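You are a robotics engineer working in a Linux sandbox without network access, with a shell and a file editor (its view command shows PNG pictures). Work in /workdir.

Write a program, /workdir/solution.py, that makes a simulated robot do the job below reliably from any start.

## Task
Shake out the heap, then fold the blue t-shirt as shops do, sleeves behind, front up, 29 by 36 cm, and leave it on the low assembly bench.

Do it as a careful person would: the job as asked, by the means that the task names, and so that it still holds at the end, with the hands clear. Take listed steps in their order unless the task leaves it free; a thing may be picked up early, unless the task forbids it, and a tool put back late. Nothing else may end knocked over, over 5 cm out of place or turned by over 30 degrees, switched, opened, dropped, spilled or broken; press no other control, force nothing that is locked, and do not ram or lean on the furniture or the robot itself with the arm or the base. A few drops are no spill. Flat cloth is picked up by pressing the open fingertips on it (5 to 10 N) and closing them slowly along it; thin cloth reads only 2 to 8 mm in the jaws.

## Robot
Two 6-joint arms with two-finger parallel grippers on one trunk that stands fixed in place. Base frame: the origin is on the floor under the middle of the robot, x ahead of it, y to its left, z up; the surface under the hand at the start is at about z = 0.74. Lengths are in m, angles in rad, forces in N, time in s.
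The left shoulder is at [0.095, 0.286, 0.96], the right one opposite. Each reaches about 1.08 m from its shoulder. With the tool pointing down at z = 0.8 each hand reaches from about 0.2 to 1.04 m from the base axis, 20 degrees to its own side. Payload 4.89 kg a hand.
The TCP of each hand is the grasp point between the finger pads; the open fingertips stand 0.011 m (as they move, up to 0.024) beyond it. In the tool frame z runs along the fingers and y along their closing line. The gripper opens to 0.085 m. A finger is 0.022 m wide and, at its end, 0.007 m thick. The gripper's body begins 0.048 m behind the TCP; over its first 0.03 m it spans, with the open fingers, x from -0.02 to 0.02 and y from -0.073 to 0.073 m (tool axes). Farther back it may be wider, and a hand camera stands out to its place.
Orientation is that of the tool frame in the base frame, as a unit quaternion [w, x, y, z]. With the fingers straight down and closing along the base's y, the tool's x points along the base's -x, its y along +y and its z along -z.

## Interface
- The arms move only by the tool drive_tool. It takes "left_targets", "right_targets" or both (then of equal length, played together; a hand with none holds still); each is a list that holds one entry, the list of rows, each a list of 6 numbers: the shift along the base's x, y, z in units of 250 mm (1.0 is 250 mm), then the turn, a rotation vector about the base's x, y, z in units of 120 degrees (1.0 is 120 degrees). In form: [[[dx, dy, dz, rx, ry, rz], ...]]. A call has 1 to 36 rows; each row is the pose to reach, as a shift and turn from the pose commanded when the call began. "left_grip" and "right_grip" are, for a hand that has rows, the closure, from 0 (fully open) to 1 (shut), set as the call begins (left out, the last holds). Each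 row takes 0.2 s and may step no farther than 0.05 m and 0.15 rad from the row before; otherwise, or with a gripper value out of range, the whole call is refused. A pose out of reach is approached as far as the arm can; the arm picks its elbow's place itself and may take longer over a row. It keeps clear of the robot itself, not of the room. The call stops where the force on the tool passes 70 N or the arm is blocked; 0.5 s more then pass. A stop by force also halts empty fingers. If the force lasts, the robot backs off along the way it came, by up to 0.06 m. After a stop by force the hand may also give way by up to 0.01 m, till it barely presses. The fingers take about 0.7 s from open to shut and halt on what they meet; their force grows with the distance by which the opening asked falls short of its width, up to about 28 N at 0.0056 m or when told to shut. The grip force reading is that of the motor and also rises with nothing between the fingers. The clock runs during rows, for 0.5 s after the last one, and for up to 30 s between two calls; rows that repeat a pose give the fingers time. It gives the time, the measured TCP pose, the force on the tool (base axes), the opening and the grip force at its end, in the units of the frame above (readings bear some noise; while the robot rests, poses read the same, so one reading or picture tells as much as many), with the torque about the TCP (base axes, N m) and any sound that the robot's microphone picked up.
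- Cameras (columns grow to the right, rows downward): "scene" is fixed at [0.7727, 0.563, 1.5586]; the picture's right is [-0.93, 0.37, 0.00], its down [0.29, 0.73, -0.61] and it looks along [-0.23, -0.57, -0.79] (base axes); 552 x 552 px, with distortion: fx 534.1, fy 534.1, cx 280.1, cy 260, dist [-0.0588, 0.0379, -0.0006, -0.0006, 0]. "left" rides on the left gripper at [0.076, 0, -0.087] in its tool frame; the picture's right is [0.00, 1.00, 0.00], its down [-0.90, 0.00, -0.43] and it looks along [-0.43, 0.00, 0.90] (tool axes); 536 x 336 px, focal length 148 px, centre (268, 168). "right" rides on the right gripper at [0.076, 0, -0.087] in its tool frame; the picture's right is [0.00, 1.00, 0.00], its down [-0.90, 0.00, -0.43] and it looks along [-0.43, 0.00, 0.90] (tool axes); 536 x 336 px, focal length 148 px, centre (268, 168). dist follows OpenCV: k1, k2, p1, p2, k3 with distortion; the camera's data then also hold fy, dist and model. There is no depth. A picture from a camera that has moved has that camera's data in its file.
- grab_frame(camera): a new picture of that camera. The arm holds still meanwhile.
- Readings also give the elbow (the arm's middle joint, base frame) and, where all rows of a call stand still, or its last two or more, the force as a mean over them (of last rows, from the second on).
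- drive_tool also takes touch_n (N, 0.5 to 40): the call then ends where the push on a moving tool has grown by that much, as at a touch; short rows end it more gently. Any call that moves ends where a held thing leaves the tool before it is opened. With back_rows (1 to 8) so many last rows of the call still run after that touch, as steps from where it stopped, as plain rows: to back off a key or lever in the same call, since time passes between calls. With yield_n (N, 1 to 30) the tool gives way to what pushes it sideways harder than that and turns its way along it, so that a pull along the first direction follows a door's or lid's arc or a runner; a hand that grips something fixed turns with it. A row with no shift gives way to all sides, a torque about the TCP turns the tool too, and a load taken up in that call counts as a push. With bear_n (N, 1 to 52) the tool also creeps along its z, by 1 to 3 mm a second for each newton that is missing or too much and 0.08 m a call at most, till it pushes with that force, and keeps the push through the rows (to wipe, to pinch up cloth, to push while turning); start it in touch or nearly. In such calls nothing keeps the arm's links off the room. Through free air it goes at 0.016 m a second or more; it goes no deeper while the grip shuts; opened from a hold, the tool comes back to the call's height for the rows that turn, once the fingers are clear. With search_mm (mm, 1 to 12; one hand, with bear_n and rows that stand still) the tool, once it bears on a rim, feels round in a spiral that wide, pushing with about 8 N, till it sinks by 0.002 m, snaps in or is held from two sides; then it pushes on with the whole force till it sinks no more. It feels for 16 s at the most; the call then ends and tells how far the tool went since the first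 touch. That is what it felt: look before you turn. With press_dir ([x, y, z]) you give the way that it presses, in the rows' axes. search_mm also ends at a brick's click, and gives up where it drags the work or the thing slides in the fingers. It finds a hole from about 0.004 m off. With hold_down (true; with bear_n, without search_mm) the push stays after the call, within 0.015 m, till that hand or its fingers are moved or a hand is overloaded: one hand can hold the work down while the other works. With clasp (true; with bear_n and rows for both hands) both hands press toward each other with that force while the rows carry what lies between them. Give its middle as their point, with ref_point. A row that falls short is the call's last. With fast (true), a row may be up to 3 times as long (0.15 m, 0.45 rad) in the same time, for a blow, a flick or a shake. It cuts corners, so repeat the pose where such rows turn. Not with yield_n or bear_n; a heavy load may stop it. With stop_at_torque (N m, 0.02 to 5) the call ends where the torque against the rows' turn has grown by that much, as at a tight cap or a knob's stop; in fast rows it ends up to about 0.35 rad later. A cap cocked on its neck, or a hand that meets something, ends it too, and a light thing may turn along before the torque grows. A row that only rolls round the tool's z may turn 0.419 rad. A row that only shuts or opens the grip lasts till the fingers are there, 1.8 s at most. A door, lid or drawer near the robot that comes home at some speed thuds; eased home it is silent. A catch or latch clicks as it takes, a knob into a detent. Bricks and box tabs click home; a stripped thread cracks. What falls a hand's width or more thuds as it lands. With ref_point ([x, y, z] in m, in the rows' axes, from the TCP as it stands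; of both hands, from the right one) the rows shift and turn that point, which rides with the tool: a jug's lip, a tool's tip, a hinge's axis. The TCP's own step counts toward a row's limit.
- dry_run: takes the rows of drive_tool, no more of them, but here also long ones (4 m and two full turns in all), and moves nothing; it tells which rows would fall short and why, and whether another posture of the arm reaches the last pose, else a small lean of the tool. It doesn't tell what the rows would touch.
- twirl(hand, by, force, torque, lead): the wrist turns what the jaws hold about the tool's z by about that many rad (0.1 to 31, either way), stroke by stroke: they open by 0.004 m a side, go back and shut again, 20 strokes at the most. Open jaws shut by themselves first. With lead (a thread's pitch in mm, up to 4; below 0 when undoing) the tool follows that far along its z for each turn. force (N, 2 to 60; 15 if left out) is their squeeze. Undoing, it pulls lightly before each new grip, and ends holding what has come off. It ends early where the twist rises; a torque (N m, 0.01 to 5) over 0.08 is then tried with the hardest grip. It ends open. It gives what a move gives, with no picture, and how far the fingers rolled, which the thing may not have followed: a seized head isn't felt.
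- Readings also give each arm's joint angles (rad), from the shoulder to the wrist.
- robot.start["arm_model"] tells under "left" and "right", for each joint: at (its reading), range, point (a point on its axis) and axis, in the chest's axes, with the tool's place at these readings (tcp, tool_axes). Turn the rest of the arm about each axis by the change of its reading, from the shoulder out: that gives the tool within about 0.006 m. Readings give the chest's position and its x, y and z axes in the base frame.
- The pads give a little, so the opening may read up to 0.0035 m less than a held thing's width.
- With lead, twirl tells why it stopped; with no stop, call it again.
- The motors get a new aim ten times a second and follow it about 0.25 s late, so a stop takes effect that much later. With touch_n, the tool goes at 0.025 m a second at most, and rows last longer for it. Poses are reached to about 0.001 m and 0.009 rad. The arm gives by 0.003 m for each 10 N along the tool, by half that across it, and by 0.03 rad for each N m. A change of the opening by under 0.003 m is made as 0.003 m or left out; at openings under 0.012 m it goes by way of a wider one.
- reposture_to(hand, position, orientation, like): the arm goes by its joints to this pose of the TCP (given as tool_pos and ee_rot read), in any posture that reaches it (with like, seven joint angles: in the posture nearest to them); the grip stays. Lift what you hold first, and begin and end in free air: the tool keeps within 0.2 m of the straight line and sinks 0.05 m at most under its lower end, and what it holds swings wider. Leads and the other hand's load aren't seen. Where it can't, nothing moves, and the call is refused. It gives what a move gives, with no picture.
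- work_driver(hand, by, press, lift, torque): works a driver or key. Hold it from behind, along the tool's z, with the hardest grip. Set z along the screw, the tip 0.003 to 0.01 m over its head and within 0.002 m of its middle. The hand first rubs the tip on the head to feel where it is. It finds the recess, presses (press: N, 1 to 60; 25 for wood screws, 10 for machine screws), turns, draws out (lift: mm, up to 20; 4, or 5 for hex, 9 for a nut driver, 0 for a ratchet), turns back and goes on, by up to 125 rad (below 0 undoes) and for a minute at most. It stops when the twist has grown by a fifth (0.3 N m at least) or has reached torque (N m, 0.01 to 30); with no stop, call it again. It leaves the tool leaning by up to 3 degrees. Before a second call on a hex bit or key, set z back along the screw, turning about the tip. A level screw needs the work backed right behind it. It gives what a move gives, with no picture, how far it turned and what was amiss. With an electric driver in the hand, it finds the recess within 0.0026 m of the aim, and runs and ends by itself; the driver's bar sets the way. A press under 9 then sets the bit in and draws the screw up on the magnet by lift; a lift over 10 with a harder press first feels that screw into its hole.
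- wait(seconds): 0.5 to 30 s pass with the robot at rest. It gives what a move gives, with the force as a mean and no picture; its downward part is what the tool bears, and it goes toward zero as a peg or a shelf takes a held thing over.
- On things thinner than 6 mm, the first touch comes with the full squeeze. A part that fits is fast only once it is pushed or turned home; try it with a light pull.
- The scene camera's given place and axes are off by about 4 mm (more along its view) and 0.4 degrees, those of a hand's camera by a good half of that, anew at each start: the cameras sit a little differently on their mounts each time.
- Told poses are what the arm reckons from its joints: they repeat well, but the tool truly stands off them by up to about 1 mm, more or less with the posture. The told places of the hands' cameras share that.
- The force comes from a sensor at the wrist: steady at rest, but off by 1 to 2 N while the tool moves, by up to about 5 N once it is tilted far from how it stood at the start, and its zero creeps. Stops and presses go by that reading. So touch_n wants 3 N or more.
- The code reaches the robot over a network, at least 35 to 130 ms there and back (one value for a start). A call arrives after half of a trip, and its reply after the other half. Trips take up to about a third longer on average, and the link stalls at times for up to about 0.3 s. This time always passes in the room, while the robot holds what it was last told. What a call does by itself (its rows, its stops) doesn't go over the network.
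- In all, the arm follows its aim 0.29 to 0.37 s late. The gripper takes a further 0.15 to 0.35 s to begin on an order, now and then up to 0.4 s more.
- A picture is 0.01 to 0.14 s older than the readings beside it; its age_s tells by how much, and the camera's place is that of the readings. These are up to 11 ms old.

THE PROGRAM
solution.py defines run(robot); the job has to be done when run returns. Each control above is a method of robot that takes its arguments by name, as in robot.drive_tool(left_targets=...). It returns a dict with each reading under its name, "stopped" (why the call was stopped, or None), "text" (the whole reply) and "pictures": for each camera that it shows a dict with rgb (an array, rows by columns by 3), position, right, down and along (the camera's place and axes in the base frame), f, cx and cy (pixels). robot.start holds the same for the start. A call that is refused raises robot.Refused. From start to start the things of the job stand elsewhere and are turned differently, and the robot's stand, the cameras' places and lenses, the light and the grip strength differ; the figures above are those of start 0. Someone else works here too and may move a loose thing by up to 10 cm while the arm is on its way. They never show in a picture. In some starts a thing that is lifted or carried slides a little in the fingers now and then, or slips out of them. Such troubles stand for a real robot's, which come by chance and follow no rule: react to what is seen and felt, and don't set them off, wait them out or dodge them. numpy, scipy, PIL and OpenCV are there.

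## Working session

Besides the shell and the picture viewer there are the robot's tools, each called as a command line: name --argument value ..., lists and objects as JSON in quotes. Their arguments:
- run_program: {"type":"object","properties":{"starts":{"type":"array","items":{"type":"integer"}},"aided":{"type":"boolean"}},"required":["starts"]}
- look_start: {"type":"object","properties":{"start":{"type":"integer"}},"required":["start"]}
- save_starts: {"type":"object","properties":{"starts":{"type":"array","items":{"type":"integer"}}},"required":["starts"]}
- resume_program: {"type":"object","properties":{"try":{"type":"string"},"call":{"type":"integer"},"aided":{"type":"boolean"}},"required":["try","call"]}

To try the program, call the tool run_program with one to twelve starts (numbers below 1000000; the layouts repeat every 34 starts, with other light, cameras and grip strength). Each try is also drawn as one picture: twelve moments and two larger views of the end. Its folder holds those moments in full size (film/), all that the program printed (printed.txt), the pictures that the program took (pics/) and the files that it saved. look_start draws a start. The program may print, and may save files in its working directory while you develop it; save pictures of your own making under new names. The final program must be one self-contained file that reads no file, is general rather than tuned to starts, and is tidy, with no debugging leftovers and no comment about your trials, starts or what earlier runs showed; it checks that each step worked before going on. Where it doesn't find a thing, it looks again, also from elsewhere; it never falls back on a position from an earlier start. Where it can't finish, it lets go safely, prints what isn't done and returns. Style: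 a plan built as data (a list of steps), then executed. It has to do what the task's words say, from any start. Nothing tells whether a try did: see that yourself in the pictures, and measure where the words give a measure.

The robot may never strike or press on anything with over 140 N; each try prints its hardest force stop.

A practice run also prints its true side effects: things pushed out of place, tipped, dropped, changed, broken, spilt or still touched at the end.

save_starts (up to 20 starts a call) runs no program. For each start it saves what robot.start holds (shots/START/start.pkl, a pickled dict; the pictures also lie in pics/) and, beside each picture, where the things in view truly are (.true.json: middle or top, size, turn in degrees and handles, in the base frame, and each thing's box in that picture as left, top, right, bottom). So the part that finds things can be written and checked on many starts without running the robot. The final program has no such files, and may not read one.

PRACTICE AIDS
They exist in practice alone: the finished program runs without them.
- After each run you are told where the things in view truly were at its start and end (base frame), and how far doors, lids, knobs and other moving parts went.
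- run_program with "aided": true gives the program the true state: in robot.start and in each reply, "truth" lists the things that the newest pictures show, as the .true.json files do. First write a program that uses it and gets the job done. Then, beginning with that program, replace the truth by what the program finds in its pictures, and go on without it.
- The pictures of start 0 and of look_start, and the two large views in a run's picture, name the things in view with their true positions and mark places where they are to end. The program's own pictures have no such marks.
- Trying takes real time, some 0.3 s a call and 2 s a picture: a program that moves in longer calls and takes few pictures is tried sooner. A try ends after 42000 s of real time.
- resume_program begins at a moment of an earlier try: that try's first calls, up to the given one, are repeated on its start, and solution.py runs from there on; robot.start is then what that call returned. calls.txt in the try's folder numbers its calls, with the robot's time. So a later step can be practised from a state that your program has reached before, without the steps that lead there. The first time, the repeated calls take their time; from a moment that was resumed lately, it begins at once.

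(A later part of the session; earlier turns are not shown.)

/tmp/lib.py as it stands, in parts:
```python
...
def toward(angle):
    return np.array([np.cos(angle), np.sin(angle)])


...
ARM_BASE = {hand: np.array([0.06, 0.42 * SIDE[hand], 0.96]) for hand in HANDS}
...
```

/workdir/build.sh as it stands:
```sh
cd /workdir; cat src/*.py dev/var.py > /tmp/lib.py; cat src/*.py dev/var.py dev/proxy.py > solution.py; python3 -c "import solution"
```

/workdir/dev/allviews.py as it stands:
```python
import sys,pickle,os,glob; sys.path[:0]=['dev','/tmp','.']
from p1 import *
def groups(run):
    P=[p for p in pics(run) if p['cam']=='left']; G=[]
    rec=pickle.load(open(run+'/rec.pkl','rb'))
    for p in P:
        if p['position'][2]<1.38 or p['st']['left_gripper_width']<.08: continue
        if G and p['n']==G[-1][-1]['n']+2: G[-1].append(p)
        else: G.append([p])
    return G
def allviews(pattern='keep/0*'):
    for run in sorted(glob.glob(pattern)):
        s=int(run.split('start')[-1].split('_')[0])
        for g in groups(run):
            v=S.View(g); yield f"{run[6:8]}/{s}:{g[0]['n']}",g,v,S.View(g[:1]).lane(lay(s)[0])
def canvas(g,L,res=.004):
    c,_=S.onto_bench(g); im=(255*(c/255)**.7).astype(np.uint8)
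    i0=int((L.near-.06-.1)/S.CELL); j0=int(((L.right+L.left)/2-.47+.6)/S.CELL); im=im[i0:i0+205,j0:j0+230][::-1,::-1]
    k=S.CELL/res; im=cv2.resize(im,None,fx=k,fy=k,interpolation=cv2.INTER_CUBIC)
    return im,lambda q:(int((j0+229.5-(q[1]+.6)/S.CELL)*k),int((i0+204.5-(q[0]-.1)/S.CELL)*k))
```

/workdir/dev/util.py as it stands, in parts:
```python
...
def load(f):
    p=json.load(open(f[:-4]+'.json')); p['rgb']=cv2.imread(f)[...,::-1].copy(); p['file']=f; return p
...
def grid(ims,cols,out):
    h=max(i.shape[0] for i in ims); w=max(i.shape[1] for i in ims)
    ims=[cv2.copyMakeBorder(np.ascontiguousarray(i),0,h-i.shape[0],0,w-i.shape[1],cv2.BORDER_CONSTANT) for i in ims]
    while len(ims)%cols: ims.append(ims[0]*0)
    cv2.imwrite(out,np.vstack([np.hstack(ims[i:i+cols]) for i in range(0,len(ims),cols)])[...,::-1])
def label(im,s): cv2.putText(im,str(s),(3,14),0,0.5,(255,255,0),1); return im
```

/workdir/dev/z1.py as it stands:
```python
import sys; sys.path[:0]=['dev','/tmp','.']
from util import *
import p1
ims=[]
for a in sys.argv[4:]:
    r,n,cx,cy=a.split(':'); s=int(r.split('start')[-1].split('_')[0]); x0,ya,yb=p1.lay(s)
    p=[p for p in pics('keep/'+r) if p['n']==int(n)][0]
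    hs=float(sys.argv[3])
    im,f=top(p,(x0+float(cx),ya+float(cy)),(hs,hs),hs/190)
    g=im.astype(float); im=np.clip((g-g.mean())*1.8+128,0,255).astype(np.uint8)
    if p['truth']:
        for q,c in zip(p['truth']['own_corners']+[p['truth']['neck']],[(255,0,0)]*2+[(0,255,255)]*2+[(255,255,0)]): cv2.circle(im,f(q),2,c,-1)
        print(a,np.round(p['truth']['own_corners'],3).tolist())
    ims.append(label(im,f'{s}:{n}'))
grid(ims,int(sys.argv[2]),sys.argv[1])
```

```bash
cd /workdir; ls v | tail -30; ls runs | tail -20; cat keep/014_start30/log.txt | cut -c1-220
```

```text
a.png
b.png
c.png
ov0.png
ov1.png
s1.png
s2.png
008_start13
009_start13
010_start10
010_start20
010_start29
010_start30
011_start12
011_start17
011_start2
011_start25
011_start3
011_start7
012_start1
012_start12
012_start16
012_start29
012_start3
012_start30
013_start30
014_start30
   # VAR 2
1 [80] t=94.8 spread/lift n=9 L(0.374 0.698 1.458) w3.9 F(-0.4 -1.7 -1.2) R(0.374 0.290 1.456) w3.9 F(0.7 0.3 -2.7) 
2 [120] t=96.2 spread/stretch/carry n=1 L(0.374 0.706 1.458) w3.9 F(0.8 -1.7 -0.9) R(0.373 0.283 1.455) w3.9 F(0.2 2.8 -2.5) STOP stopped in row 1 (left hand): the force on the tool changed by as much 
3 [143] t=97.2 spread/stretch/carry n=1 L(0.375 0.700 1.458) w3.9 F(1.7 -1.3 -0.4) R(0.374 0.288 1.455) w3.9 F(0.8 2.4 -2.0) 
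4 pic scene pics (0.11, [[0.357, 0.701, 1.431], [0.391, 0.284, 1.438], [0.371, 0.249, 0.921], [0.368, 0.698, 0.933]], [0.384, 0.473, 0.811])
   # LAND orig a
5 pic scene land (0.11, [[0.357, 0.701, 1.43], [0.391, 0.284, 1.437], [0.371, 0.255, 0.921], [0.369, 0.701, 0.933]], [0.384, 0.471, 0.811])
6 [208] t=99.6 lay/carry n=6 L(0.634 0.698 1.270) w3.9 F(-0.2 -1.8 -1.3) R(0.634 0.288 1.271) w3.6 F(0.1 1.6 -2.1) 
7 pic left land/pics (0.22, [[0.612, 0.702, 1.247], [0.651, 0.281, 1.254], [0.713, 0.268, 0.742], [0.666, 0.731, 0.747]], [0.48, 0.459, 0.742])
   # LAND orig b
8 pic scene land (0.22, [[0.611, 0.702, 1.247], [0.65, 0.281, 1.255], [0.697, 0.263, 0.741], [0.665, 0.731, 0.747]], [0.48, 0.459, 0.742])
9 [249] t=101.2 lay/carry n=3 L(0.734 0.698 1.171) w3.9 F(-0.4 -2.4 0.0) R(0.734 0.288 1.171) w3.6 F(-0.2 1.7 -1.4) 
10 pic left land/pics (0.34, [[0.714, 0.701, 1.146], [0.752, 0.28, 1.156], [0.717, 0.276, 0.741], [0.668, 0.728, 0.743]], [0.48, 0.458, 0.742])
   # LAND again at once
11 pic scene land (0.33, [[0.713, 0.702, 1.146], [0.752, 0.281, 1.156], [0.717, 0.276, 0.741], [0.668, 0.728, 0.743]], [0.48, 0.458, 0.742])
12 [351] t=105.5 lay/carry n=15 L(0.735 0.700 1.168) w3.9 F(0.1 -1.4 -1.0) R(0.736 0.289 1.168) w3.6 F(-0.1 2.5 -1.3) 
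13 pic left land/pics (0.31, [[0.714, 0.702, 1.145], [0.753, 0.28, 1.155], [0.728, 0.312, 0.742], [0.668, 0.689, 0.743]], [0.487, 0.463, 0.742])
14 pic scene  (0.31, [[0.714, 0.702, 1.145], [0.753, 0.28, 1.155], [0.728, 0.312, 0.742], [0.668, 0.689, 0.743]], [0.487, 0.463, 0.742])
15 [399] t=108.0 lay/carry n=6 L(0.374 0.699 1.460) w3.9 F(0.4 -2.2 -0.8) R(0.373 0.287 1.462) w3.6 F(0.7 1.9 -1.3) 
16 [457] t=111.8 shake n=8 L(0.374 0.700 1.461) w3.9 F(-0.4 -2.3 -0.8) R(0.374 0.288 1.461) w3.6 F(0.6 1.6 -2.1) 
17 pic scene pics (0.11, [[0.355, 0.702, 1.435], [0.39, 0.284, 1.442], [0.402, 0.244, 0.922], [0.389, 0.719, 0.918]], [0.388, 0.469, 0.811])
   # LAND shake
18 pic scene land (0.11, [[0.355, 0.702, 1.435], [0.39, 0.284, 1.442], [0.398, 0.245, 0.923], [0.387, 0.719, 0.918]], [0.388, 0.468, 0.811])
19 [519] t=114.7 lay/carry n=9 L(0.735 0.698 1.171) w3.9 F(0.5 -1.6 -0.1) R(0.734 0.287 1.171) w3.6 F(0.4 2.7 -0.3) 
20 pic left land/pics (0.35, [[0.715, 0.701, 1.146], [0.752, 0.28, 1.156], [0.693, 0.289, 0.741], [0.64, 0.706, 0.744]], [0.459, 0.46, 0.742])
   # LAND fast
21 pic scene land (0.35, [[0.715, 0.701, 1.145], [0.752, 0.28, 1.156], [0.693, 0.289, 0.741], [0.64, 0.706, 0.744]], [0.459, 0.46, 0.742])
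22 [598] t=118.5 lay/carry n=13 L(0.736 0.698 1.199) w3.9 F(0.1 -2.4 -0.6) R(0.736 0.287 1.200) w3.6 F(0.8 3.0 -2.0) 
23 pic left land/pics (0.25, [[0.718, 0.702, 1.172], [0.754, 0.281, 1.182], [0.784, 0.296, 0.741], [0.712, 0.683, 0.742]], [0.548, 0.454, 0.742])
   # LAND toward
24 pic scene land (0.25, [[0.717, 0.702, 1.174], [0.753, 0.281, 1.185], [0.784, 0.296, 0.741], [0.712, 0.683, 0.742]], [0.548, 0.454, 0.742])
25 [679] t=122.3 lay/carry n=14 L(0.307 0.698 1.169) w3.9 F(-0.1 -3.5 0.0) R(0.308 0.288 1.169) w3.6 F(0.5 4.5 0.1) 
26 pic scene land/pics (0.45, [[0.285, 0.704, 1.148], [0.314, 0.272, 1.144], [0.44, 0.243, 0.741], [0.444, 0.697, 0.741]], [0.602, 0.472, 0.745])
   # LAND away after toward
27 pic scene land (0.45, [[0.285, 0.704, 1.148], [0.314, 0.272, 1.144], [0.44, 0.243, 0.741], [0.444, 0.697, 0.741]], [0.602, 0.472, 0.745])
28 [776] t=126.7 lay/carry n=15 L(0.737 0.698 1.171) w3.9 F(0.7 -2.1 -0.2) R(0.737 0.287 1.171) w3.6 F(0.3 1.5 -1.6) 
29 pic left land/pics (0.37, [[0.716, 0.702, 1.146], [0.753, 0.28, 1.155], [0.678, 0.282, 0.741], [0.638, 0.719, 0.743]], [0.461, 0.458, 0.742])
   # LAND wipe
30 pic scene land (0.37, [[0.716, 0.702, 1.147], [0.753, 0.28, 1.155], [0.678, 0.282, 0.741], [0.638, 0.719, 0.743]], [0.461, 0.458, 0.742])
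31 [898] t=132.4 lay/carry n=22 L(0.735 0.698 1.192) w3.9 F(0.5 -0.6 0.4) R(0.735 0.287 1.191) w3.1 F(0.0 1.9 -1.9) 
32 pic left land/pics (0.3, [[0.717, 0.7, 1.164], [0.754, 0.281, 1.172], [0.736, 0.292, 0.741], [0.674, 0.721, 0.743]], [0.522, 0.455, 0.742])
33 pic scene  (0.3, [[0.717, 0.7, 1.163], [0.754, 0.281, 1.172], [0.736, 0.292, 0.741], [0.674, 0.721, 0.743]], [0.522, 0.455, 0.742])
34 [946] t=134.6 lay/carry n=6 L(0.374 0.699 1.458) w3.9 F(1.0 -2.0 -1.3) R(0.374 0.288 1.459) w3.1 F(1.2 2.3 -2.3) 
35 [986] t=136.9  n=8 L(0.375 0.699 1.458) w3.9 F(0.1 -1.8 -1.4) R(0.374 0.288 1.458) w3.1 F(-0.2 2.4 -1.6) 
36 pic scene pics (0.1, [[0.356, 0.702, 1.433], [0.391, 0.283, 1.437], [0.438, 0.255, 0.92], [0.387, 0.718, 0.909]], [0.397, 0.466, 0.804])
   # LAND rest, slow
37 pic scene land (0.1, [[0.356, 0.702, 1.433], [0.391, 0.283, 1.437], [0.432, 0.259, 0.92], [0.383, 0.718, 0.91]], [0.401, 0.467, 0.804])
38 [1072] t=141.4 lay/carry n=17 L(0.735 0.699 1.171) w3.9 F(0.1 -2.7 -0.2) R(0.735 0.288 1.171) w3.1 F(-0.4 1.8 -0.8) 
39 pic left land/pics (0.39, [[0.715, 0.702, 1.146], [0.753, 0.281, 1.154], [0.665, 0.246, 0.741], [0.569, 0.741, 0.742]], [0.459, 0.46, 0.742])
40 pic scene  (0.39, [[0.714, 0.702, 1.147], [0.753, 0.281, 1.154], [0.665, 0.246, 0.741], [0.569, 0.741, 0.742]], [0.459, 0.46, 0.742])
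41 [1132] t=143.9 lay/carry n=7 L(0.755 0.700 0.790) w3.9 F(0.7 -2.7 0.6) R(0.755 0.288 0.790) w3.1 F(-0.4 3.2 0.4) 
42 [1168] t=145.4 release n=1 L(0.754 0.699 0.789) w40.0 F(0.9 0.1 0.0) R(0.755 0.288 0.789) w40.3 F(0.3 1.3 -0.7) 
43 [1200] t=146.8 release n=3 L(0.755 0.699 0.940) w40.0 F(0.7 -0.2 -0.8) R(0.755 0.288 0.870) w40.3 F(0.1 0.4 -0.9) 
44 [1208] t=149.9 survey n=6 L(0.581 0.496 1.359) w85.3 F(0.0 -0.4 -0.1) R(0.421 -0.341 1.101) w85.3 F(-0.3 1.3 0.0) 
45 pic left survey (0.46, [[0.732, 0.704, 0.751], [0.771, 0.274, 0.775], [0.664, 0.247, 0.741], [0.58, 0.748, 0.76]], [0.459, 0.459, 0.742])
```

```bash
cd /workdir; sh build.sh; cat dev/p1.py | head -30; time python3 dev/c1.py
```

```text
import sys,time; sys.path[:0]=['dev','/tmp','.']
from util import *
import lib as S
import json
def lay(s):
    s%=34
    T={t['name']:t for f in ('left','right','scene') for t in json.load(open(f'/workdir/shots/{s}/pics/000_{f}.true.json'))['things']}
    b=T['low assembly bench']['top']; t=T['white laundry tote']; a=np.radians(t['yaw'])
    return b[0]-.4, t['centre'][1]+.145*abs(np.sin(a))+.106*abs(np.cos(a)), b[1]+.45
def show(v,ps,L=None):
    c,_=S.onto_bench(ps); im=(255*(c/255)**.7).astype(np.uint8)
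    o=v.cloth&~S.ndimage.binary_erosion(v.cloth); im[o]=(255,255,0)
    im[v.cloth&(v.brightness>.25)]=(255,0,255)
    odd=((np.abs(v.blueness) > 0.2) | (np.abs(v.greenness) > 0.1) | (v.brightness > 0.55))&~v.cloth&v.seen
    im[odd,0]=255
    if L:
        im[int((L.near-.1)/S.CELL)]=(0,255,0)
        for y in (L.right,L.left): im[:,int((y+.6)/S.CELL)]=(0,255,0)
    return np.ascontiguousarray(im[::-1,::-1])
if __name__=='__main__':
  ims=[]
  for s in (0,1,4,9,13,15,17,18,21,22,23,32):
    out=[]
    for p in pics(f'runs/005_start{s}'):
        if p['n'] in (2,28,44,60):
            t=time.time(); v=S.View([p]); L=v.lane(v.near_edge() if lay(s)[0]<.25 else lay(s)[0]); dt=time.time()-t
            out.append('%s %.2f %.2f|'%((np.array([L.near,L.right,L.left])-lay(s)).round(3),v.brightness[S.within((L.near+.03,.9),(lay(s)[1]+.02,lay(s)[2]))&~S.ndimage.binary_dilation(v.cloth,iterations=3)].max(),np.percentile(v.brightness[v.seen&S.within((L.near+.03,.9),(lay(s)[1]-.2,lay(s)[1]))],80)))
            if p['n'] in (2,60): ims.append(label(show(v,[p],L)[20:,40:-60].copy(),s))
    print(s,*out,round(dt,2))
  grid(ims,6,'v/a.png')
81
real	0m13.901s
user	0m13.703s
sys	0m0.671s
```

View /workdir/v/a.png

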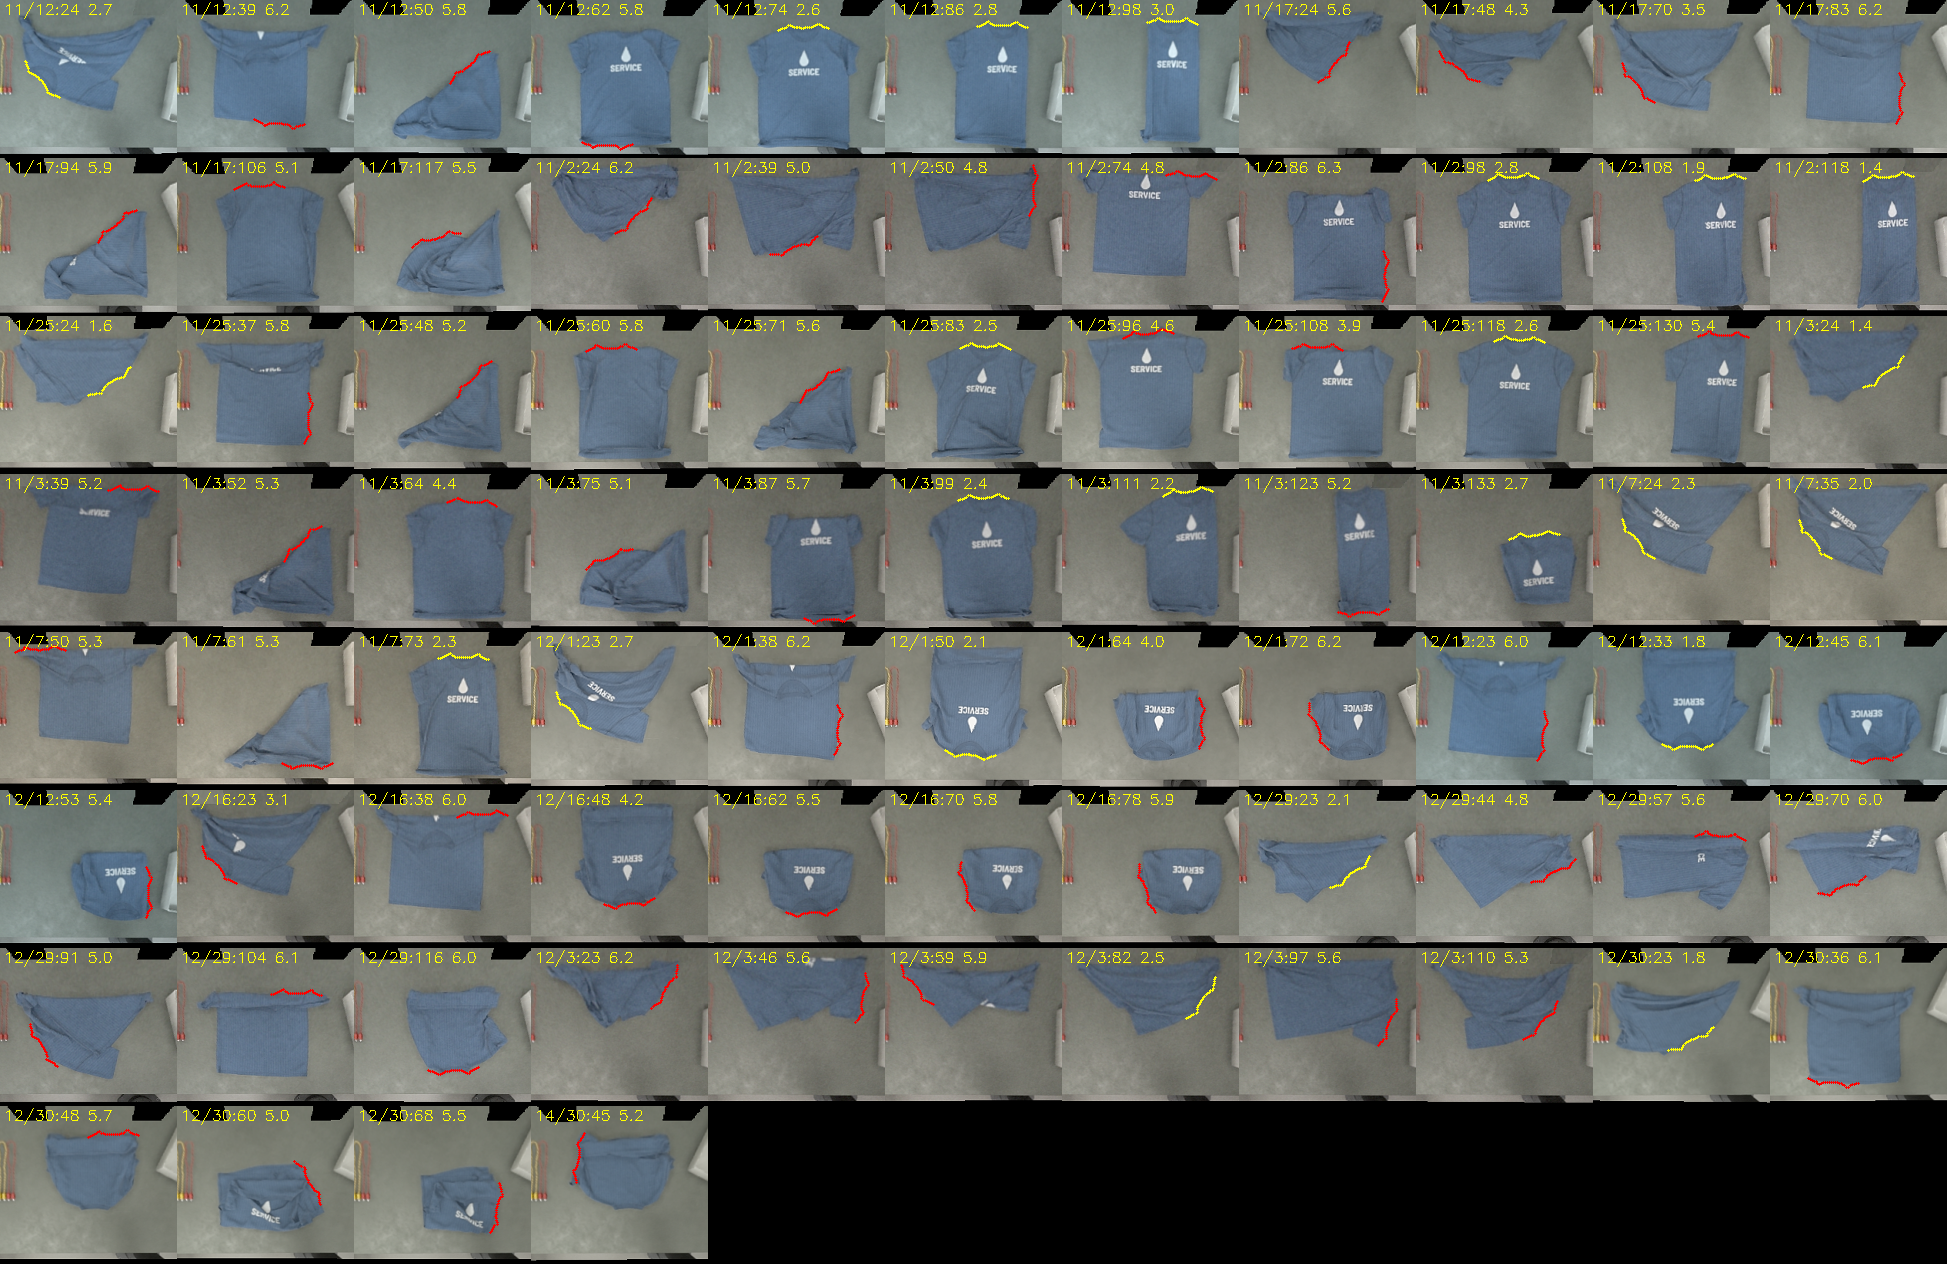

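```bash
cd /workdir; sed -n 1,175p src_011/f_plan.py; grep -h "STEP\|pic left" keep/011_start12/log.txt | cut -c1-200
```

```text
# ---------------------------------------------------------------- the steps

PACKET_WIDTH, PACKET_LENGTH = 0.29, 0.36
SHIRT_LENGTH, HEM_WIDTH, PRINT_HEIGHT = 0.675, 0.47, 0.437
STRIP_WIDTH = PACKET_WIDTH - 0.02
FOLD_BULGE = 0.012
LANDS_FIRST = np.array([-0.4, -0.2])
TIME_LIMIT = 520.0


def reach_ahead(y, radius):
    """The largest x at which the right hand is within a radius of its arm's base."""
    base = ARM_BASE["right"]
    return base[0] + np.sqrt(max(radius ** 2 - (y - base[1]) ** 2, 0.1))


def lay_away(lane, length, drop):
    """Spread and shake the cloth, which hangs by drop, then lay it down with its lower end toward the robot."""
    middle = min((lane.right + lane.left) / 2, lane.right + LANE_MARGIN + length / 2)
    end = min(lane.near + 0.66, reach_ahead(lane.right + LANE_MARGIN, LOW_REACH - 0.02))
    landing = max(end - drop + 0.06, lane.near + 0.1)
    path = [(landing, drop, 0.35), (end, drop + landing - end, 0.35), (end, 0.05, 0.3)]
    return [(Worker.spread, (max(landing - 0.15, 0.29), middle), drop + 0.11, length), (Worker.shake,),
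            (Worker.lay, path), (Worker.release,)]


def lay_flat(lane):
    """Swing the shirt out by its hem, and draw the hem back to the near edge as the collar lands."""
    y = lane.right + 0.11
    far = min(reach_ahead(y, 0.9), 0.8)
    start = min(far - 0.12, 0.62)
    path = [(start, 0.71, 0.4), (start - 0.22, 0.7, 0.56), (far, 0.7, 0.74), (far + 0.02, 0.69, 0.74), (far + 0.04, 0.64, 0.74),
            (far + 0.06, 0.52, 0.74), (far + 0.03, 0.4, 0.74), (lane.near + 0.12, 0.09, 0.4),
            (lane.near + 0.04, 0.035, 0.2)]
    return [(Worker.spread, (start, y + 0.22), 0.73, HEM_WIDTH - 0.03), (Worker.lay, path, 0.6), (Worker.release,)]


def shake_out(view, lane, attempt):
    """Hang the shirt by a tip and shake it, take its lowest corner as well, and lay it out between the two."""
    tips = view.outline[lane.contains(view.outline, 0.06)]
    if not len(tips):
        return None
    offsets = tips - view.cells.mean(axis=0)
    scores = view.pointedness(tips, 0.06) + 0.3 * np.linalg.norm(offsets, axis=1)
    if attempt:
        scores += offsets @ LANDS_FIRST
    if attempt % 3 == 2:
        scores -= np.linalg.norm(tips - tips[np.argmax(scores)], axis=1) < 0.12
    tip = tips[np.argmax(scores)]
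    spot = view.inside(tip, 0.018)
    start = np.array([lane.near + 0.2, min(max(lane.right - 0.06, 0.0), lane.left - 0.78)])
    trail = [(start + [0, aside], height, 0.4) for aside, height in ((0.1, 0.87), (0.56, 0.43), (0.66, 0.38))]
    return [(Worker.pinch, {"left": spot}, heading(spot - tip) + np.pi / 2), (Worker.lift, {"left": start}, 0.9),
            (Worker.shake,), (Worker.carry, {"left": trail}), (Worker.pinch_trail_end, start + [0, 0.25]),
            *lay_away(lane, 0.77, 0.48)]


def sleeve_end(view, ends):
    """Of the two ends of the triangle's base, the index of the blunter one."""
    return int(np.argmin(view.pointedness(ends, 0.3)))


def spread_sleeves(view, lane, _):
    """Laid out by a diagonal, the shirt is a triangle with one sleeve at its near tip and one at the blunter end."""
    ends = [view.corner([0.7, SIDE[hand]]) for hand in HANDS]
    base = ends[0] - ends[1]
    nearward = unit([-base[1], base[0]])
    depths = (view.cells - ends[0]) @ nearward
    if view.area < 0.15 or np.linalg.norm(base) < 0.5 or depths.max() < 0.3:
        return None
    if np.ptp(view.cells[depths > depths.max() - 0.1] @ unit(base)) < 0.42:
        index = sleeve_end(view, ends)
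        ends = [ends[index], view.corner(nearward + 0.4 * unit(ends[1 - index] - ends[index]))]
    if np.linalg.norm(ends[0] - ends[1]) < 0.48:
        return None
    ends.sort(key=lambda end: -end[1])
    return [(Worker.pinch, {hand: view.inside(view.nearest_in_reach(hand, end)) for hand, end in zip(HANDS, ends)}),
            *lay_away(lane, 0.68, 0.55)]


def hem_spots(view):
    sheet = Sheet(view)
    if sheet.has_square_end() and abs(sheet.end_width - HEM_WIDTH) < 0.06 and sheet.length > 0.38:
        return {hand: view.inside(corner, 0.028) for hand, corner in sheet.corners.items()}
    return None


def turn_over(view, lane, _):
    """With the back up, put the hem down along the right side and take its corners in the other hands."""
    spots = hem_spots(view)
    if not spots or view.shows_print:
        return None
    y = max(lane.right + 0.1, 0.03)
    places = {"left": np.array([lane.near + 0.07, y]), "right": np.array([lane.near + 0.46, y])}
    over = {"left": np.array([lane.near + 0.2, y + 0.5]), "right": np.array([lane.near + 0.28, y + 0.13])}
    return [(Worker.pinch, spots), (Worker.lift, over, 0.55),
            (Worker.carry, {hand: [(xy, 0.36, 0.4)] for hand, xy in over.items()}),
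            (Worker.lift, {hand: xy + [0, 0.08] for hand, xy in places.items()}, 0.16),
            (Worker.carry, {hand: [(xy, 0.04, 0.25)] for hand, xy in places.items()}), (Worker.release,),
            (Worker.pinch_again, {"left": places["right"], "right": places["left"]}), *lay_flat(lane)]


def flatten(view, lane, _):
    """With the front up, lay the shirt flat by its hem."""
    spots = hem_spots(view)
    return spots and view.shows_print and [(Worker.pinch, spots), *lay_flat(lane)]


def front_up_sheet(view):
    """The sheet, if the shirt lies at about its full length with the print up and the hem toward the robot."""
    sheet = Sheet(view)
    if (view.shows_print and sheet.has_square_end() and -0.07 < sheet.print[1] - PRINT_HEIGHT < 0.035
            and sheet.length - sheet.print[1] > SHIRT_LENGTH - PRINT_HEIGHT - 0.035):
        return sheet
    return None


def fold_under(sheet, side, hem_u, shoulder_u, inward, drag):
    """Lift the shirt by a lengthwise line, so that the part beyond it hangs, and lay the line down over that part."""
    spots = {"left": sheet.place(shoulder_u, sheet.ends(shoulder_u)[1] - 0.03),
             "right": sheet.place(hem_u, sheet.ends(hem_u)[0] + 0.03)}
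    out = SIDE[side] * sheet.across
    raised = {"left": [(spots["left"] - 0.02 * out, 0.1, 0.25), (spots["left"] - inward[0] * out, 0.22, 0.25)],
              "right": [(spots["right"] - 0.01 * out, 0.06, 0.25), (spots["right"] - inward[1] * out, 0.13, 0.25)]}
    length = SHIRT_LENGTH - 0.08
    ends = {"left": spots["right"] + length * unit(spots["left"] - spots["right"]), "right": spots["right"]}
    short = length - np.linalg.norm(spots["left"] - spots["right"]) > 0.02 and sheet.print[1] < PRINT_HEIGHT - 0.01
    return [(Worker.pinch, spots), (Worker.carry, raised), *[(Worker.stretch, length)] * bool(short),
            (Worker.lay_line, (ends if short else spots), out, drag), (Worker.release,)]


def fold_right(view, lane, _):
    """Fold the right side and its sleeve under, and draw the shirt to the right of the lane."""
    sheet = front_up_sheet(view)
    if not sheet or abs(sheet.end_width - HEM_WIDTH) > 0.04 or abs(sheet.print[0]) > 0.035:
        return None
    u = FOLD_BULGE - STRIP_WIDTH / 2
    room = min(sheet.place(u, v)[1] for v in (0.0, SHIRT_LENGTH)) - lane.right - 0.085
    return fold_under(sheet, "right", u, u + 1.3 * sheet.print[0], (0.07, 0.0), np.clip(room, 0.05, 0.2))


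def folded_edge(sheet):
    """The straight line of the right edge, as u of v, if that side is folded under."""
    vs = np.arange(0.06, sheet.length - 0.1, 0.02)
    us = np.array([sheet.sides(v)[0] for v in vs])
    edge = np.poly1d(np.polyfit(vs, us, 1))
    straight = np.abs(us - edge(vs)).max() < 0.025
    return edge if straight and abs(sheet.print[0] - edge(sheet.print[1]) - STRIP_WIDTH / 2) < 0.035 else None


def fold_left(view, lane, _):
    """Fold the left side and its sleeve under, along a line parallel to the right edge."""
    sheet = front_up_sheet(view)
    edge = sheet and folded_edge(sheet)
    if edge is None or sheet.widths(0.05, sheet.length - 0.1).max() < STRIP_WIDTH + 0.05:
        return None
    hem_u, shoulder_u = edge([0.03, sheet.length - 0.05]) + STRIP_WIDTH - FOLD_BULGE / 2
    return fold_under(sheet, "left", hem_u, shoulder_u, (0.17, 0.12), 0.015)


def fold_across(view, lane, _):
    """Lift the strip by its middle and lay it down with the hem half under the chest."""
    sheet = front_up_sheet(view)
    if not sheet or np.abs(sheet.widths(0.05, sheet.length - 0.1) - STRIP_WIDTH).max() > 0.05:
        return None
    v = sheet.length - PACKET_LENGTH
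    spots = {hand: sheet.place(u - 0.03 * SIDE[hand], v) for hand, u in zip(("right", "left"), sheet.sides(v))}
    path = CROSS()
    return [(Worker.pinch, spots),
            (Worker.carry, {hand: [(spot + ahead * sheet.along, height, speed) for ahead, height, speed in path]
                            for hand, spot in spots.items()}), (Worker.release,)]


def packet_size(view):
    """The width and length of the folded shirt, or None if it is not a square packet with the print on top."""grep: keep/011_start12/log.txt: No such file or directory
```

```bash
cd /workdir; for s in 12 1 16 30 29 3; do echo == $s; grep -h "STEP\|pic left" keep/012_start$s/log.txt | cut -c1-60 | tr '\n' '|' ; echo; done; python3 - <<'E'
import pickle,glob
for r in sorted(glob.glob('keep/011*')):
    rec=pickle.load(open(r+'/rec.pkl','rb'))
    print(r,[(n,t['lies_open']) for n,name,kw,res in rec if name=='grab_frame' and kw['camera']=='left' for t in res.get('truth') or [] if 'shirt' in t['name']])
rec=pickle.load(open('keep/012_start12/rec.pkl','rb'))
print([t for t in rec[-1][3]['truth']])
E
cat runs/012_start12/printed.txt | tail -30; ls runs/012_start12
```

```text
== 12
2 pic left survey (0.13, [[0.363, 0.297, 0.746], [0.501, 0.3|   # STEP shake out the heap [0.232 0.058 0.824] area 0.044 |23 pic left survey (0.72, [[0.347, 0.236, 0.742], [0.382, 0.|   # STEP spread the shoulders [0.232 0.058 0.82 ] area 0.25|33 pic left survey (0.69, [[0.84, 0.163, 0.751], [0.831, 0.6|   # STEP fold the hem half behind [0.232 0.061 0.824] area |45 pic left survey (0.44, [[0.389, 0.161, 0.742], [0.404, 0.|   # STEP fold the right side behind [0.232 0.062 0.824] are|53 pic left survey (0.36, [[0.375, 0.191, 0.742], [0.395, 0.|   # STEP fold the left side behind [0.232 0.058 0.824] area|61 pic left survey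 (0.29, [[0.374, 0.196, 0.742], [0.396, 0.|
== 1
2 pic left survey (0.13, [[0.413, 0.197, 0.746], [0.551, 0.2|   # STEP shake out the heap [ 0.284 -0.02   0.732] area 0.0|23 pic left survey (0.5, [[0.967, 0.054, 0.751], [0.673, 0.2|25 pic left survey (0.5, [[0.967, 0.054, 0.751], [0.673, 0.2|   # STEP spread the sleeves [ 0.284 -0.015  0.732] area 0.1|38 pic left survey (0.69, [[0.384, 0.154, 0.746], [0.448, 0.|   # STEP spread the shoulders [ 0.284 -0.019  0.728] area 0|50 pic left survey (0.73, [[0.889, 0.096, 0.757], [0.888, 0.|52 pic left survey (0.73, [[0.889, 0.096, 0.757], [0.888, 0.|   # STEP fold the hem half behind [ 0.284 -0.023  0.732] ar|64 pic left survey (0.4, [[0.494, 0.13, 0.741], [0.427, 0.40|   # STEP fold the right side behind [ 0.284 -0.015  0.732] |72 pic left survey (0.34, [[0.468, 0.171, 0.742], [0.427, 0.|   # STEP fold the left side behind [ 0.284 -0.019  0.732] a|80 pic left survey (0.28, [[0.47, 0.189, 0.742], [0.442, 0.2|   # STEP fold the right side behind [ 0.284 -0.022  0.732] |88 pic left survey (0.29, [[0.469, 0.157, 0.751], [0.442, 0.|
== 16
2 pic left survey (0.13, [[0.363, 0.297, 0.746], [0.501, 0.3|   # STEP shake out the heap [0.236 0.051 0.832] area 0.044 |23 pic left survey (0.54, [[0.872, 0.098, 0.756], [0.596, 0.|25 pic left survey (0.54, [[0.872, 0.098, 0.756], [0.596, 0.|   # STEP spread the sleeves [0.236 0.054 0.828] area 0.187 |38 pic left survey (0.7, [[0.366, 0.23, 0.75], [0.401, 0.709|   # STEP spread the shoulders [0.236 0.058 0.832] area 0.24|48 pic left survey (0.67, [[0.832, 0.165, 0.753], [0.833, 0.|50 pic left survey (0.67, [[0.832, 0.165, 0.753], [0.833, 0.|   # STEP fold the hem half behind [0.236 0.058 0.832] area |62 pic left survey (0.39, [[0.456, 0.184, 0.742], [0.406, 0.|   # STEP fold the right side behind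 [0.236 0.058 0.828] are|70 pic left survey (0.36, [[0.418, 0.205, 0.742], [0.412, 0.|   # STEP fold the right side behind [0.236 0.062 0.832] are|78 pic left survey (0.36, [[0.4, 0.196, 0.743], [0.407, 0.41|   # STEP fold the left side behind [0.236 0.058 0.832] area|86 pic left survey (0.28, [[0.401, 0.219, 0.742], [0.404, 0.|   # STEP shake out the heap [0.236 0.058 0.828] area 0.096 |
== 30
2 pic left survey (0.12, [[0.594, 0.277, 0.742], [0.559, 0.2|   # STEP shake out the heap [0.232 0.155 0.884] area 0.045 |23 pic left survey (0.47, [[0.759, 0.84, 0.742], [0.445, 0.5|   # STEP spread the sleeves [0.232 0.167 0.884] area 0.164 |36 pic left survey (0.67, [[0.311, 0.748, 0.742], [0.313, 0.|   # STEP spread the shoulders [0.232 0.164 0.884] area 0.24|48 pic left survey (0.43, [[0.733, 0.703, 0.759], [0.762, 0.|   # STEP fold the hem half behind [0.232 0.16  0.884] area |60 pic left survey (0.45, [[0.645, 0.74, 0.745], [0.674, 0.3|   # STEP fold the right side behind [0.232 0.163 0.884] are|68 pic left survey (0.34, [[0.633, 0.605, 0.745], [0.637, 0.|   # STEP shake out the heap [0.232 0.163 0.884] area 0.122 |
== 29
2 pic left survey (0.12, [[0.694, 0.327, 0.742], [0.659, 0.3|   # STEP shake out the heap [0.336 0.119 0.928] area 0.043 |23 pic left survey (0.38, [[0.756, 0.864, 0.742], [0.501, 0.|   # STEP shake out the heap [0.336 0.125 0.932] area 0.131 |44 pic left survey (0.5, [[0.479, 0.642, 0.742], [0.8, 0.875|   # STEP spread the sleeves [0.336 0.125 0.932] area 0.177 |57 pic left survey (0.58, [[0.793, 0.838, 0.771], [0.537, 0.|   # STEP spread the sleeves [0.336 0.129 0.932] area 0.205 |70 pic left survey (0.45, [[0.561, 0.711, 0.742], [0.797, 0.|   # STEP shake out the heap [0.336 0.122 0.928] area 0.159 |91 pic left survey (0.53, [[0.526, 0.463, 0.752], [0.806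, 0.|   # STEP spread the sleeves [0.336 0.124 0.928] area 0.189 |104 pic left survey (0.61, [[0.439, 0.758, 0.752], [0.421, 0|   # STEP spread the shoulders [0.336 0.125 0.932] area 0.21|116 pic left survey (0.5, [[0.767, 0.684, 0.759], [0.782, 0.|   # STEP shake out the heap [0.336 0.129 0.932] area 0.178 |
== 3
2 pic left survey (0.12, [[0.594, 0.227, 0.742], [0.559, 0.2|   # STEP shake out the heap [ 0.232 -0.028  0.816] area 0.0|23 pic left survey (0.37, [[0.875, 0.681, 0.742], [0.584, 0.|25 pic left survey (0.37, [[0.875, 0.681, 0.742], [0.584, 0.|   # STEP shake out the heap [ 0.232 -0.026  0.816] area 0.1|46 pic left survey (0.59, [[0.58, 0.59, 0.742], [0.887, 0.75|48 pic left survey (0.59, [[0.58, 0.59, 0.742], [0.887, 0.75|   # STEP spread the sleeves [ 0.232 -0.022  0.816] area 0.2|59 pic left survey (0.4, [[0.59, 0.512, 0.742], [0.896, 0.74|61 pic left survey (0.4, [[0.59, 0.512, 0.742], [0.896, 0.74|   # STEP shake out the heap [ 0.232 -0.026  0.816] area 0.1|82 pic left survey (0.5, [[0.872, 0.752, 0.744], [0.632, 0.4|84 pic left survey (0.5, [[0.872, 0.752, 0.744], [0.632, 0.4|   # STEP spread the sleeves [ 0.232 -0.029  0.816] area 0.1|97 pic left survey (0.74, [[0.883, 0.733, 0.765], [0.525, 0.|99 pic left survey (0.74, [[0.883, 0.733, 0.765], [0.525, 0.|   # STEP spread the sleeves [ 0.232 -0.026  0.816] area 0.2|110 pic left survey (0.52, [[0.886, 0.747, 0.766], [0.599, 0|112 pic left survey (0.52, [[0.886, 0.747, 0.766], [0.599, 0|   # STEP spread the sleeves [ 0.232 -0.022  0.816] area 0.1|
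keep/011_start12 [(2, 0.13), (24, 0.54), (26, 0.54), (39, 0.69), (50, 0.45), (62, 0.81), (74, 0.86), (86, 0.66), (98, 0.51), (106, 0.33)]
keep/011_start17 [(2, 0.13), (24, 0.39), (26, 0.39), (48, 0.35), (70, 0.55), (83, 0.72), (94, 0.45), (106, 0.81), (117, 0.45)]
keep/011_start2 [(2, 0.13), (24, 0.46), (26, 0.46), (39, 0.64), (41, 0.64), (50, 0.63), (52, 0.63), (74, 0.78), (76, 0.78), (86, 0.77), (98, 0.9), (108, 0.69), (118, 0.54), (120, 0.54)]
keep/011_start25 [(2, 0.12), (24, 0.48), (37, 0.75), (48, 0.37), (60, 0.77), (71, 0.4), (83, 0.75), (96, 0.87), (108, 0.81), (118, 0.87), (130, 0.67)]
keep/011_start3 [(2, 0.12), (24, 0.48), (26, 0.48), (39, 0.79), (41, 0.79), (52, 0.43), (64, 0.81), (75, 0.49), (87, 0.67), (99, 0.85), (111, 0.7), (123, 0.48), (125, 0.48), (133, 0.35)]
keep/011_start7 [(2, 0.13), (24, 0.59), (26, 0.59), (35, 0.59), (37, 0.59), (50, 0.69), (61, 0.39), (73, 0.73)]
[{'name': 'low assembly bench', 'top': [0.635, 0.38, 0.74], 'size': [1.26, 0.8], 'yaw': -90.0}, {'name': 'blue work t-shirt', 'centre': [0.51, 0.283, 0.754], 'corners': [[0.353, 0.417, 0.752], [0.35, 0.144, 0.75], [0.667, 0.165, 0.768], [0.665, 0.398, 0.769]], 'top_z': 0.781, 'own_corners': [[0.374, 0.196, 0.742], [0.396, 0.34, 0.742], [0.481, 0.311, 0.741], [0.47, 0.209, 0.741]], 'lies_open': 0.29, 'neck': [0.355, 0.276, 0.746]}, {'name': 'white laundry tote', 'centre': [0.506, -0.076, 0.777], 'size': [0.29, 0.212, 0.075], 'yaw': 170.0, 'tilt': 0, 'foot_top_z': [0.74, 0.815]}]
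2 s: shake out the heap
47 s: spread the shoulders
69 s: fold the hem half behind
96 s: fold the right side behind
115 s: fold the left side behind
Done: the shirt lies folded, front up, 31 by 35 cm.
calls.txt
film
film.png
log.txt
pics
printed.txt
rec.pkl
solution.py
```

```bash
cd /workdir; cat > dev/c2.py <<'E'
from allviews import *
want=sys.argv[2:]; ims=[]
for name,g,v,L in allviews():
    if name not in want: continue
    im,f=canvas(g,L,.0025); im=np.ascontiguousarray(im)
    t=g[0]['truth']
    if t:
        for q,c in zip(t['own_corners']+[t['neck']],[(255,0,0)]*2+[(0,255,255)]*2+[(255,255,0)]): cv2.circle(im,f(q),3,c,-1)
    for a in np.arange(0,1.57,.02): cv2.circle(im,f(S.ARM_BASE['right'][:2]+.985*S.toward(a)),1,(255,128,0),-1)
    ims.append(label(im,name))
grid(ims,int(sys.argv[1]),'v/a.png')
E
python3 dev/c2.py 5 11/2:24 11/17:24 11/17:48 12/3:23 12/3:46 12/3:59 12/3:82 12/29:23 12/29:44 12/29:91 11/3:24 11/25:24 12/30:23 12/16:23 11/17:70
```

```text
(no output)
```

View /workdir/v/a.png

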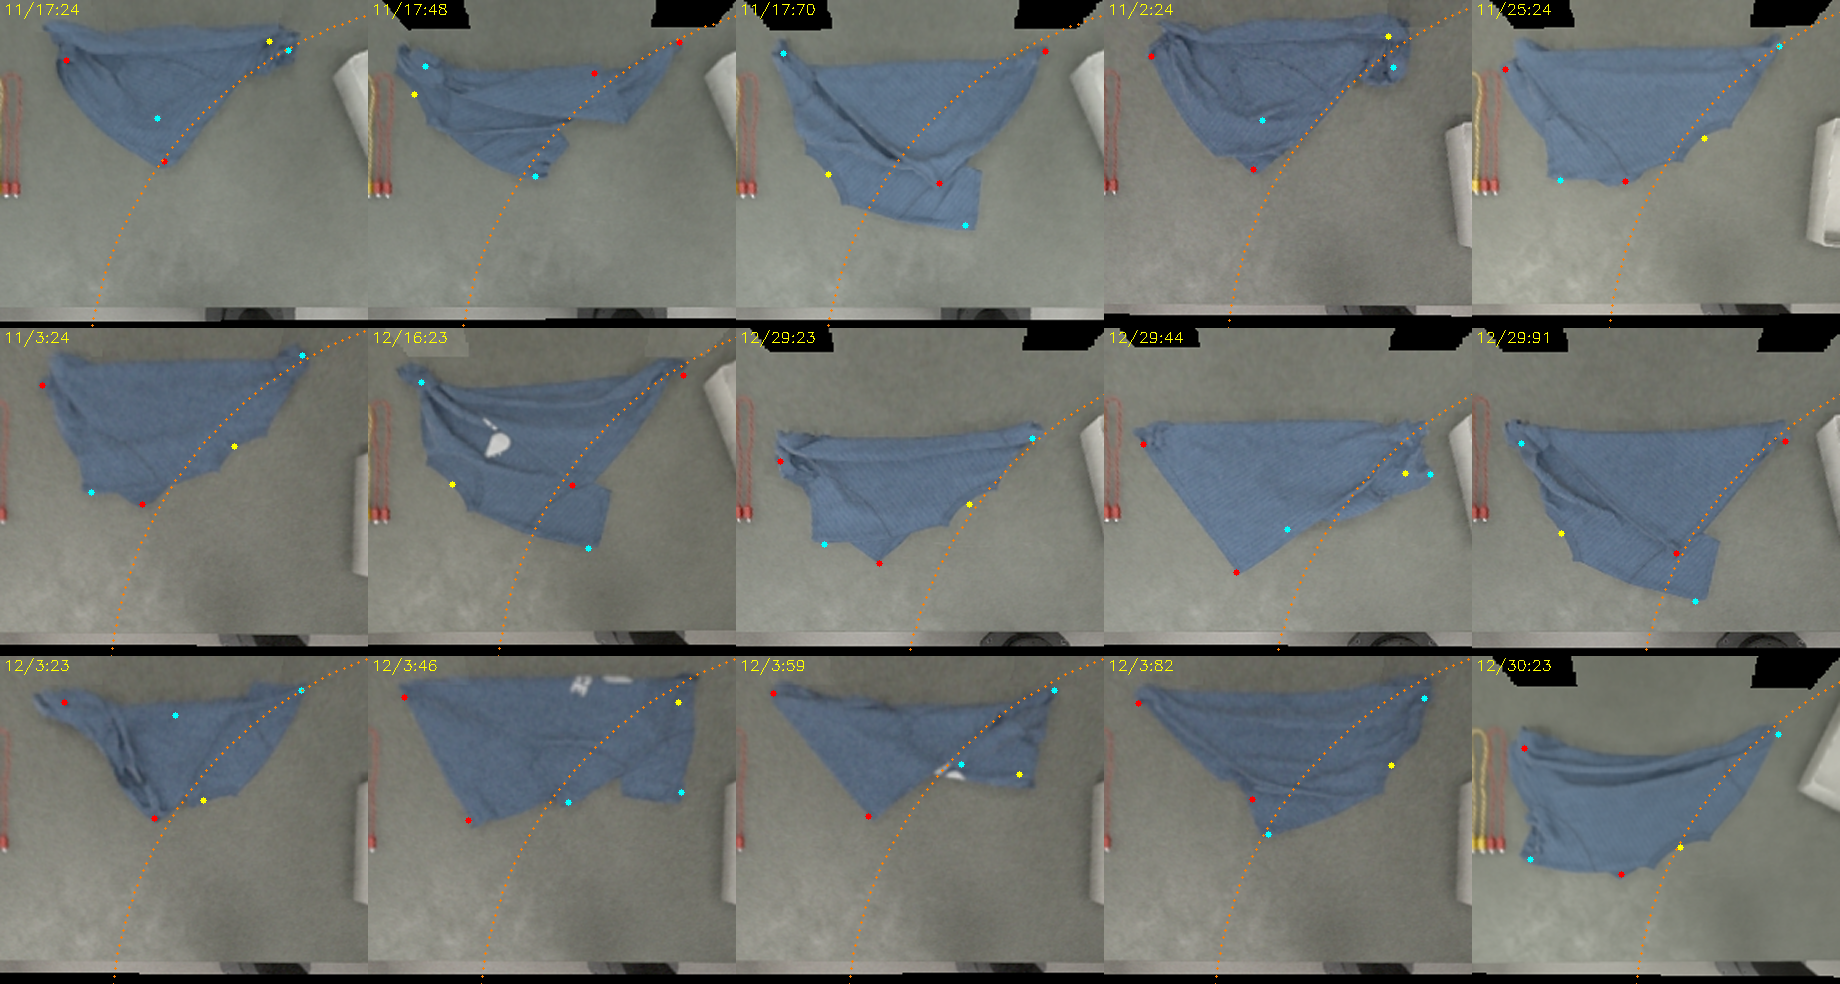

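```bash
cd /workdir; python3 dev/z1.py v/a.png 4 0.28 012_start12:33:0.28:0.33 012_start12:45:0.28:0.33 012_start12:53:0.28:0.28 012_start12:61:0.28:0.28 012_start1:50:0.28:0.33 012_start1:64:0.28:0.33 012_start1:72:0.28:0.28 012_start1:80:0.28:0.28 012_start16:48:0.28:0.33 012_start16:62:0.28:0.33 012_start16:70:0.28:0.28 012_start16:86:0.28:0.28; grep -h VAR keep/012_start{12,1,16}/log.txt
```

```text
012_start12:33:0.28:0.33 [[0.84, 0.163, 0.751], [0.831, 0.61, 0.746], [0.526, 0.648, 0.758], [0.587, 0.087, 0.741]]
012_start12:45:0.28:0.33 [[0.389, 0.161, 0.742], [0.404, 0.589, 0.742], [0.512, 0.598, 0.744], [0.497, 0.144, 0.741]]
012_start12:53:0.28:0.28 [[0.375, 0.191, 0.742], [0.395, 0.467, 0.742], [0.503, 0.476, 0.744], [0.469, 0.204, 0.741]]
012_start12:61:0.28:0.28 [[0.374, 0.196, 0.742], [0.396, 0.34, 0.742], [0.481, 0.311, 0.741], [0.47, 0.209, 0.741]]
012_start1:50:0.28:0.33 [[0.889, 0.096, 0.757], [0.888, 0.537, 0.748], [0.544, 0.603, 0.75], [0.552, 0.076, 0.742]]
012_start1:64:0.28:0.33 [[0.494, 0.13, 0.741], [0.427, 0.408, 0.742], [0.664, 0.458, 0.745], [0.624, 0.147, 0.762]]
012_start1:72:0.28:0.28 [[0.468, 0.171, 0.742], [0.427, 0.303, 0.742], [0.666, 0.351, 0.745], [0.625, 0.062, 0.759]]
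012_start1:80:0.28:0.28 [[0.47, 0.189, 0.742], [0.442, 0.273, 0.742], [0.659, 0.278, 0.758], [0.625, 0.064, 0.76]]
012_start16:48:0.28:0.33 [[0.832, 0.165, 0.753], [0.833, 0.613, 0.745], [0.553, 0.658, 0.75], [0.529, 0.148, 0.761]]
012_start16:62:0.28:0.33 [[0.456, 0.184, 0.742], [0.406, 0.523, 0.741], [0.521, 0.589, 0.742], [0.548, 0.19, 0.749]]
012_start16:70:0.28:0.28 [[0.418, 0.205, 0.742], [0.412, 0.432, 0.742], [0.53, 0.49, 0.742], [0.55, 0.155, 0.76]]
012_start16:86:0.28:0.28 [[0.401, 0.219, 0.742], [0.404, 0.271, 0.748], [0.516, 0.246, 0.741], [0.54, 0.152, 0.749]]
   # VAR 5
   # VAR 0
   # VAR 10
```

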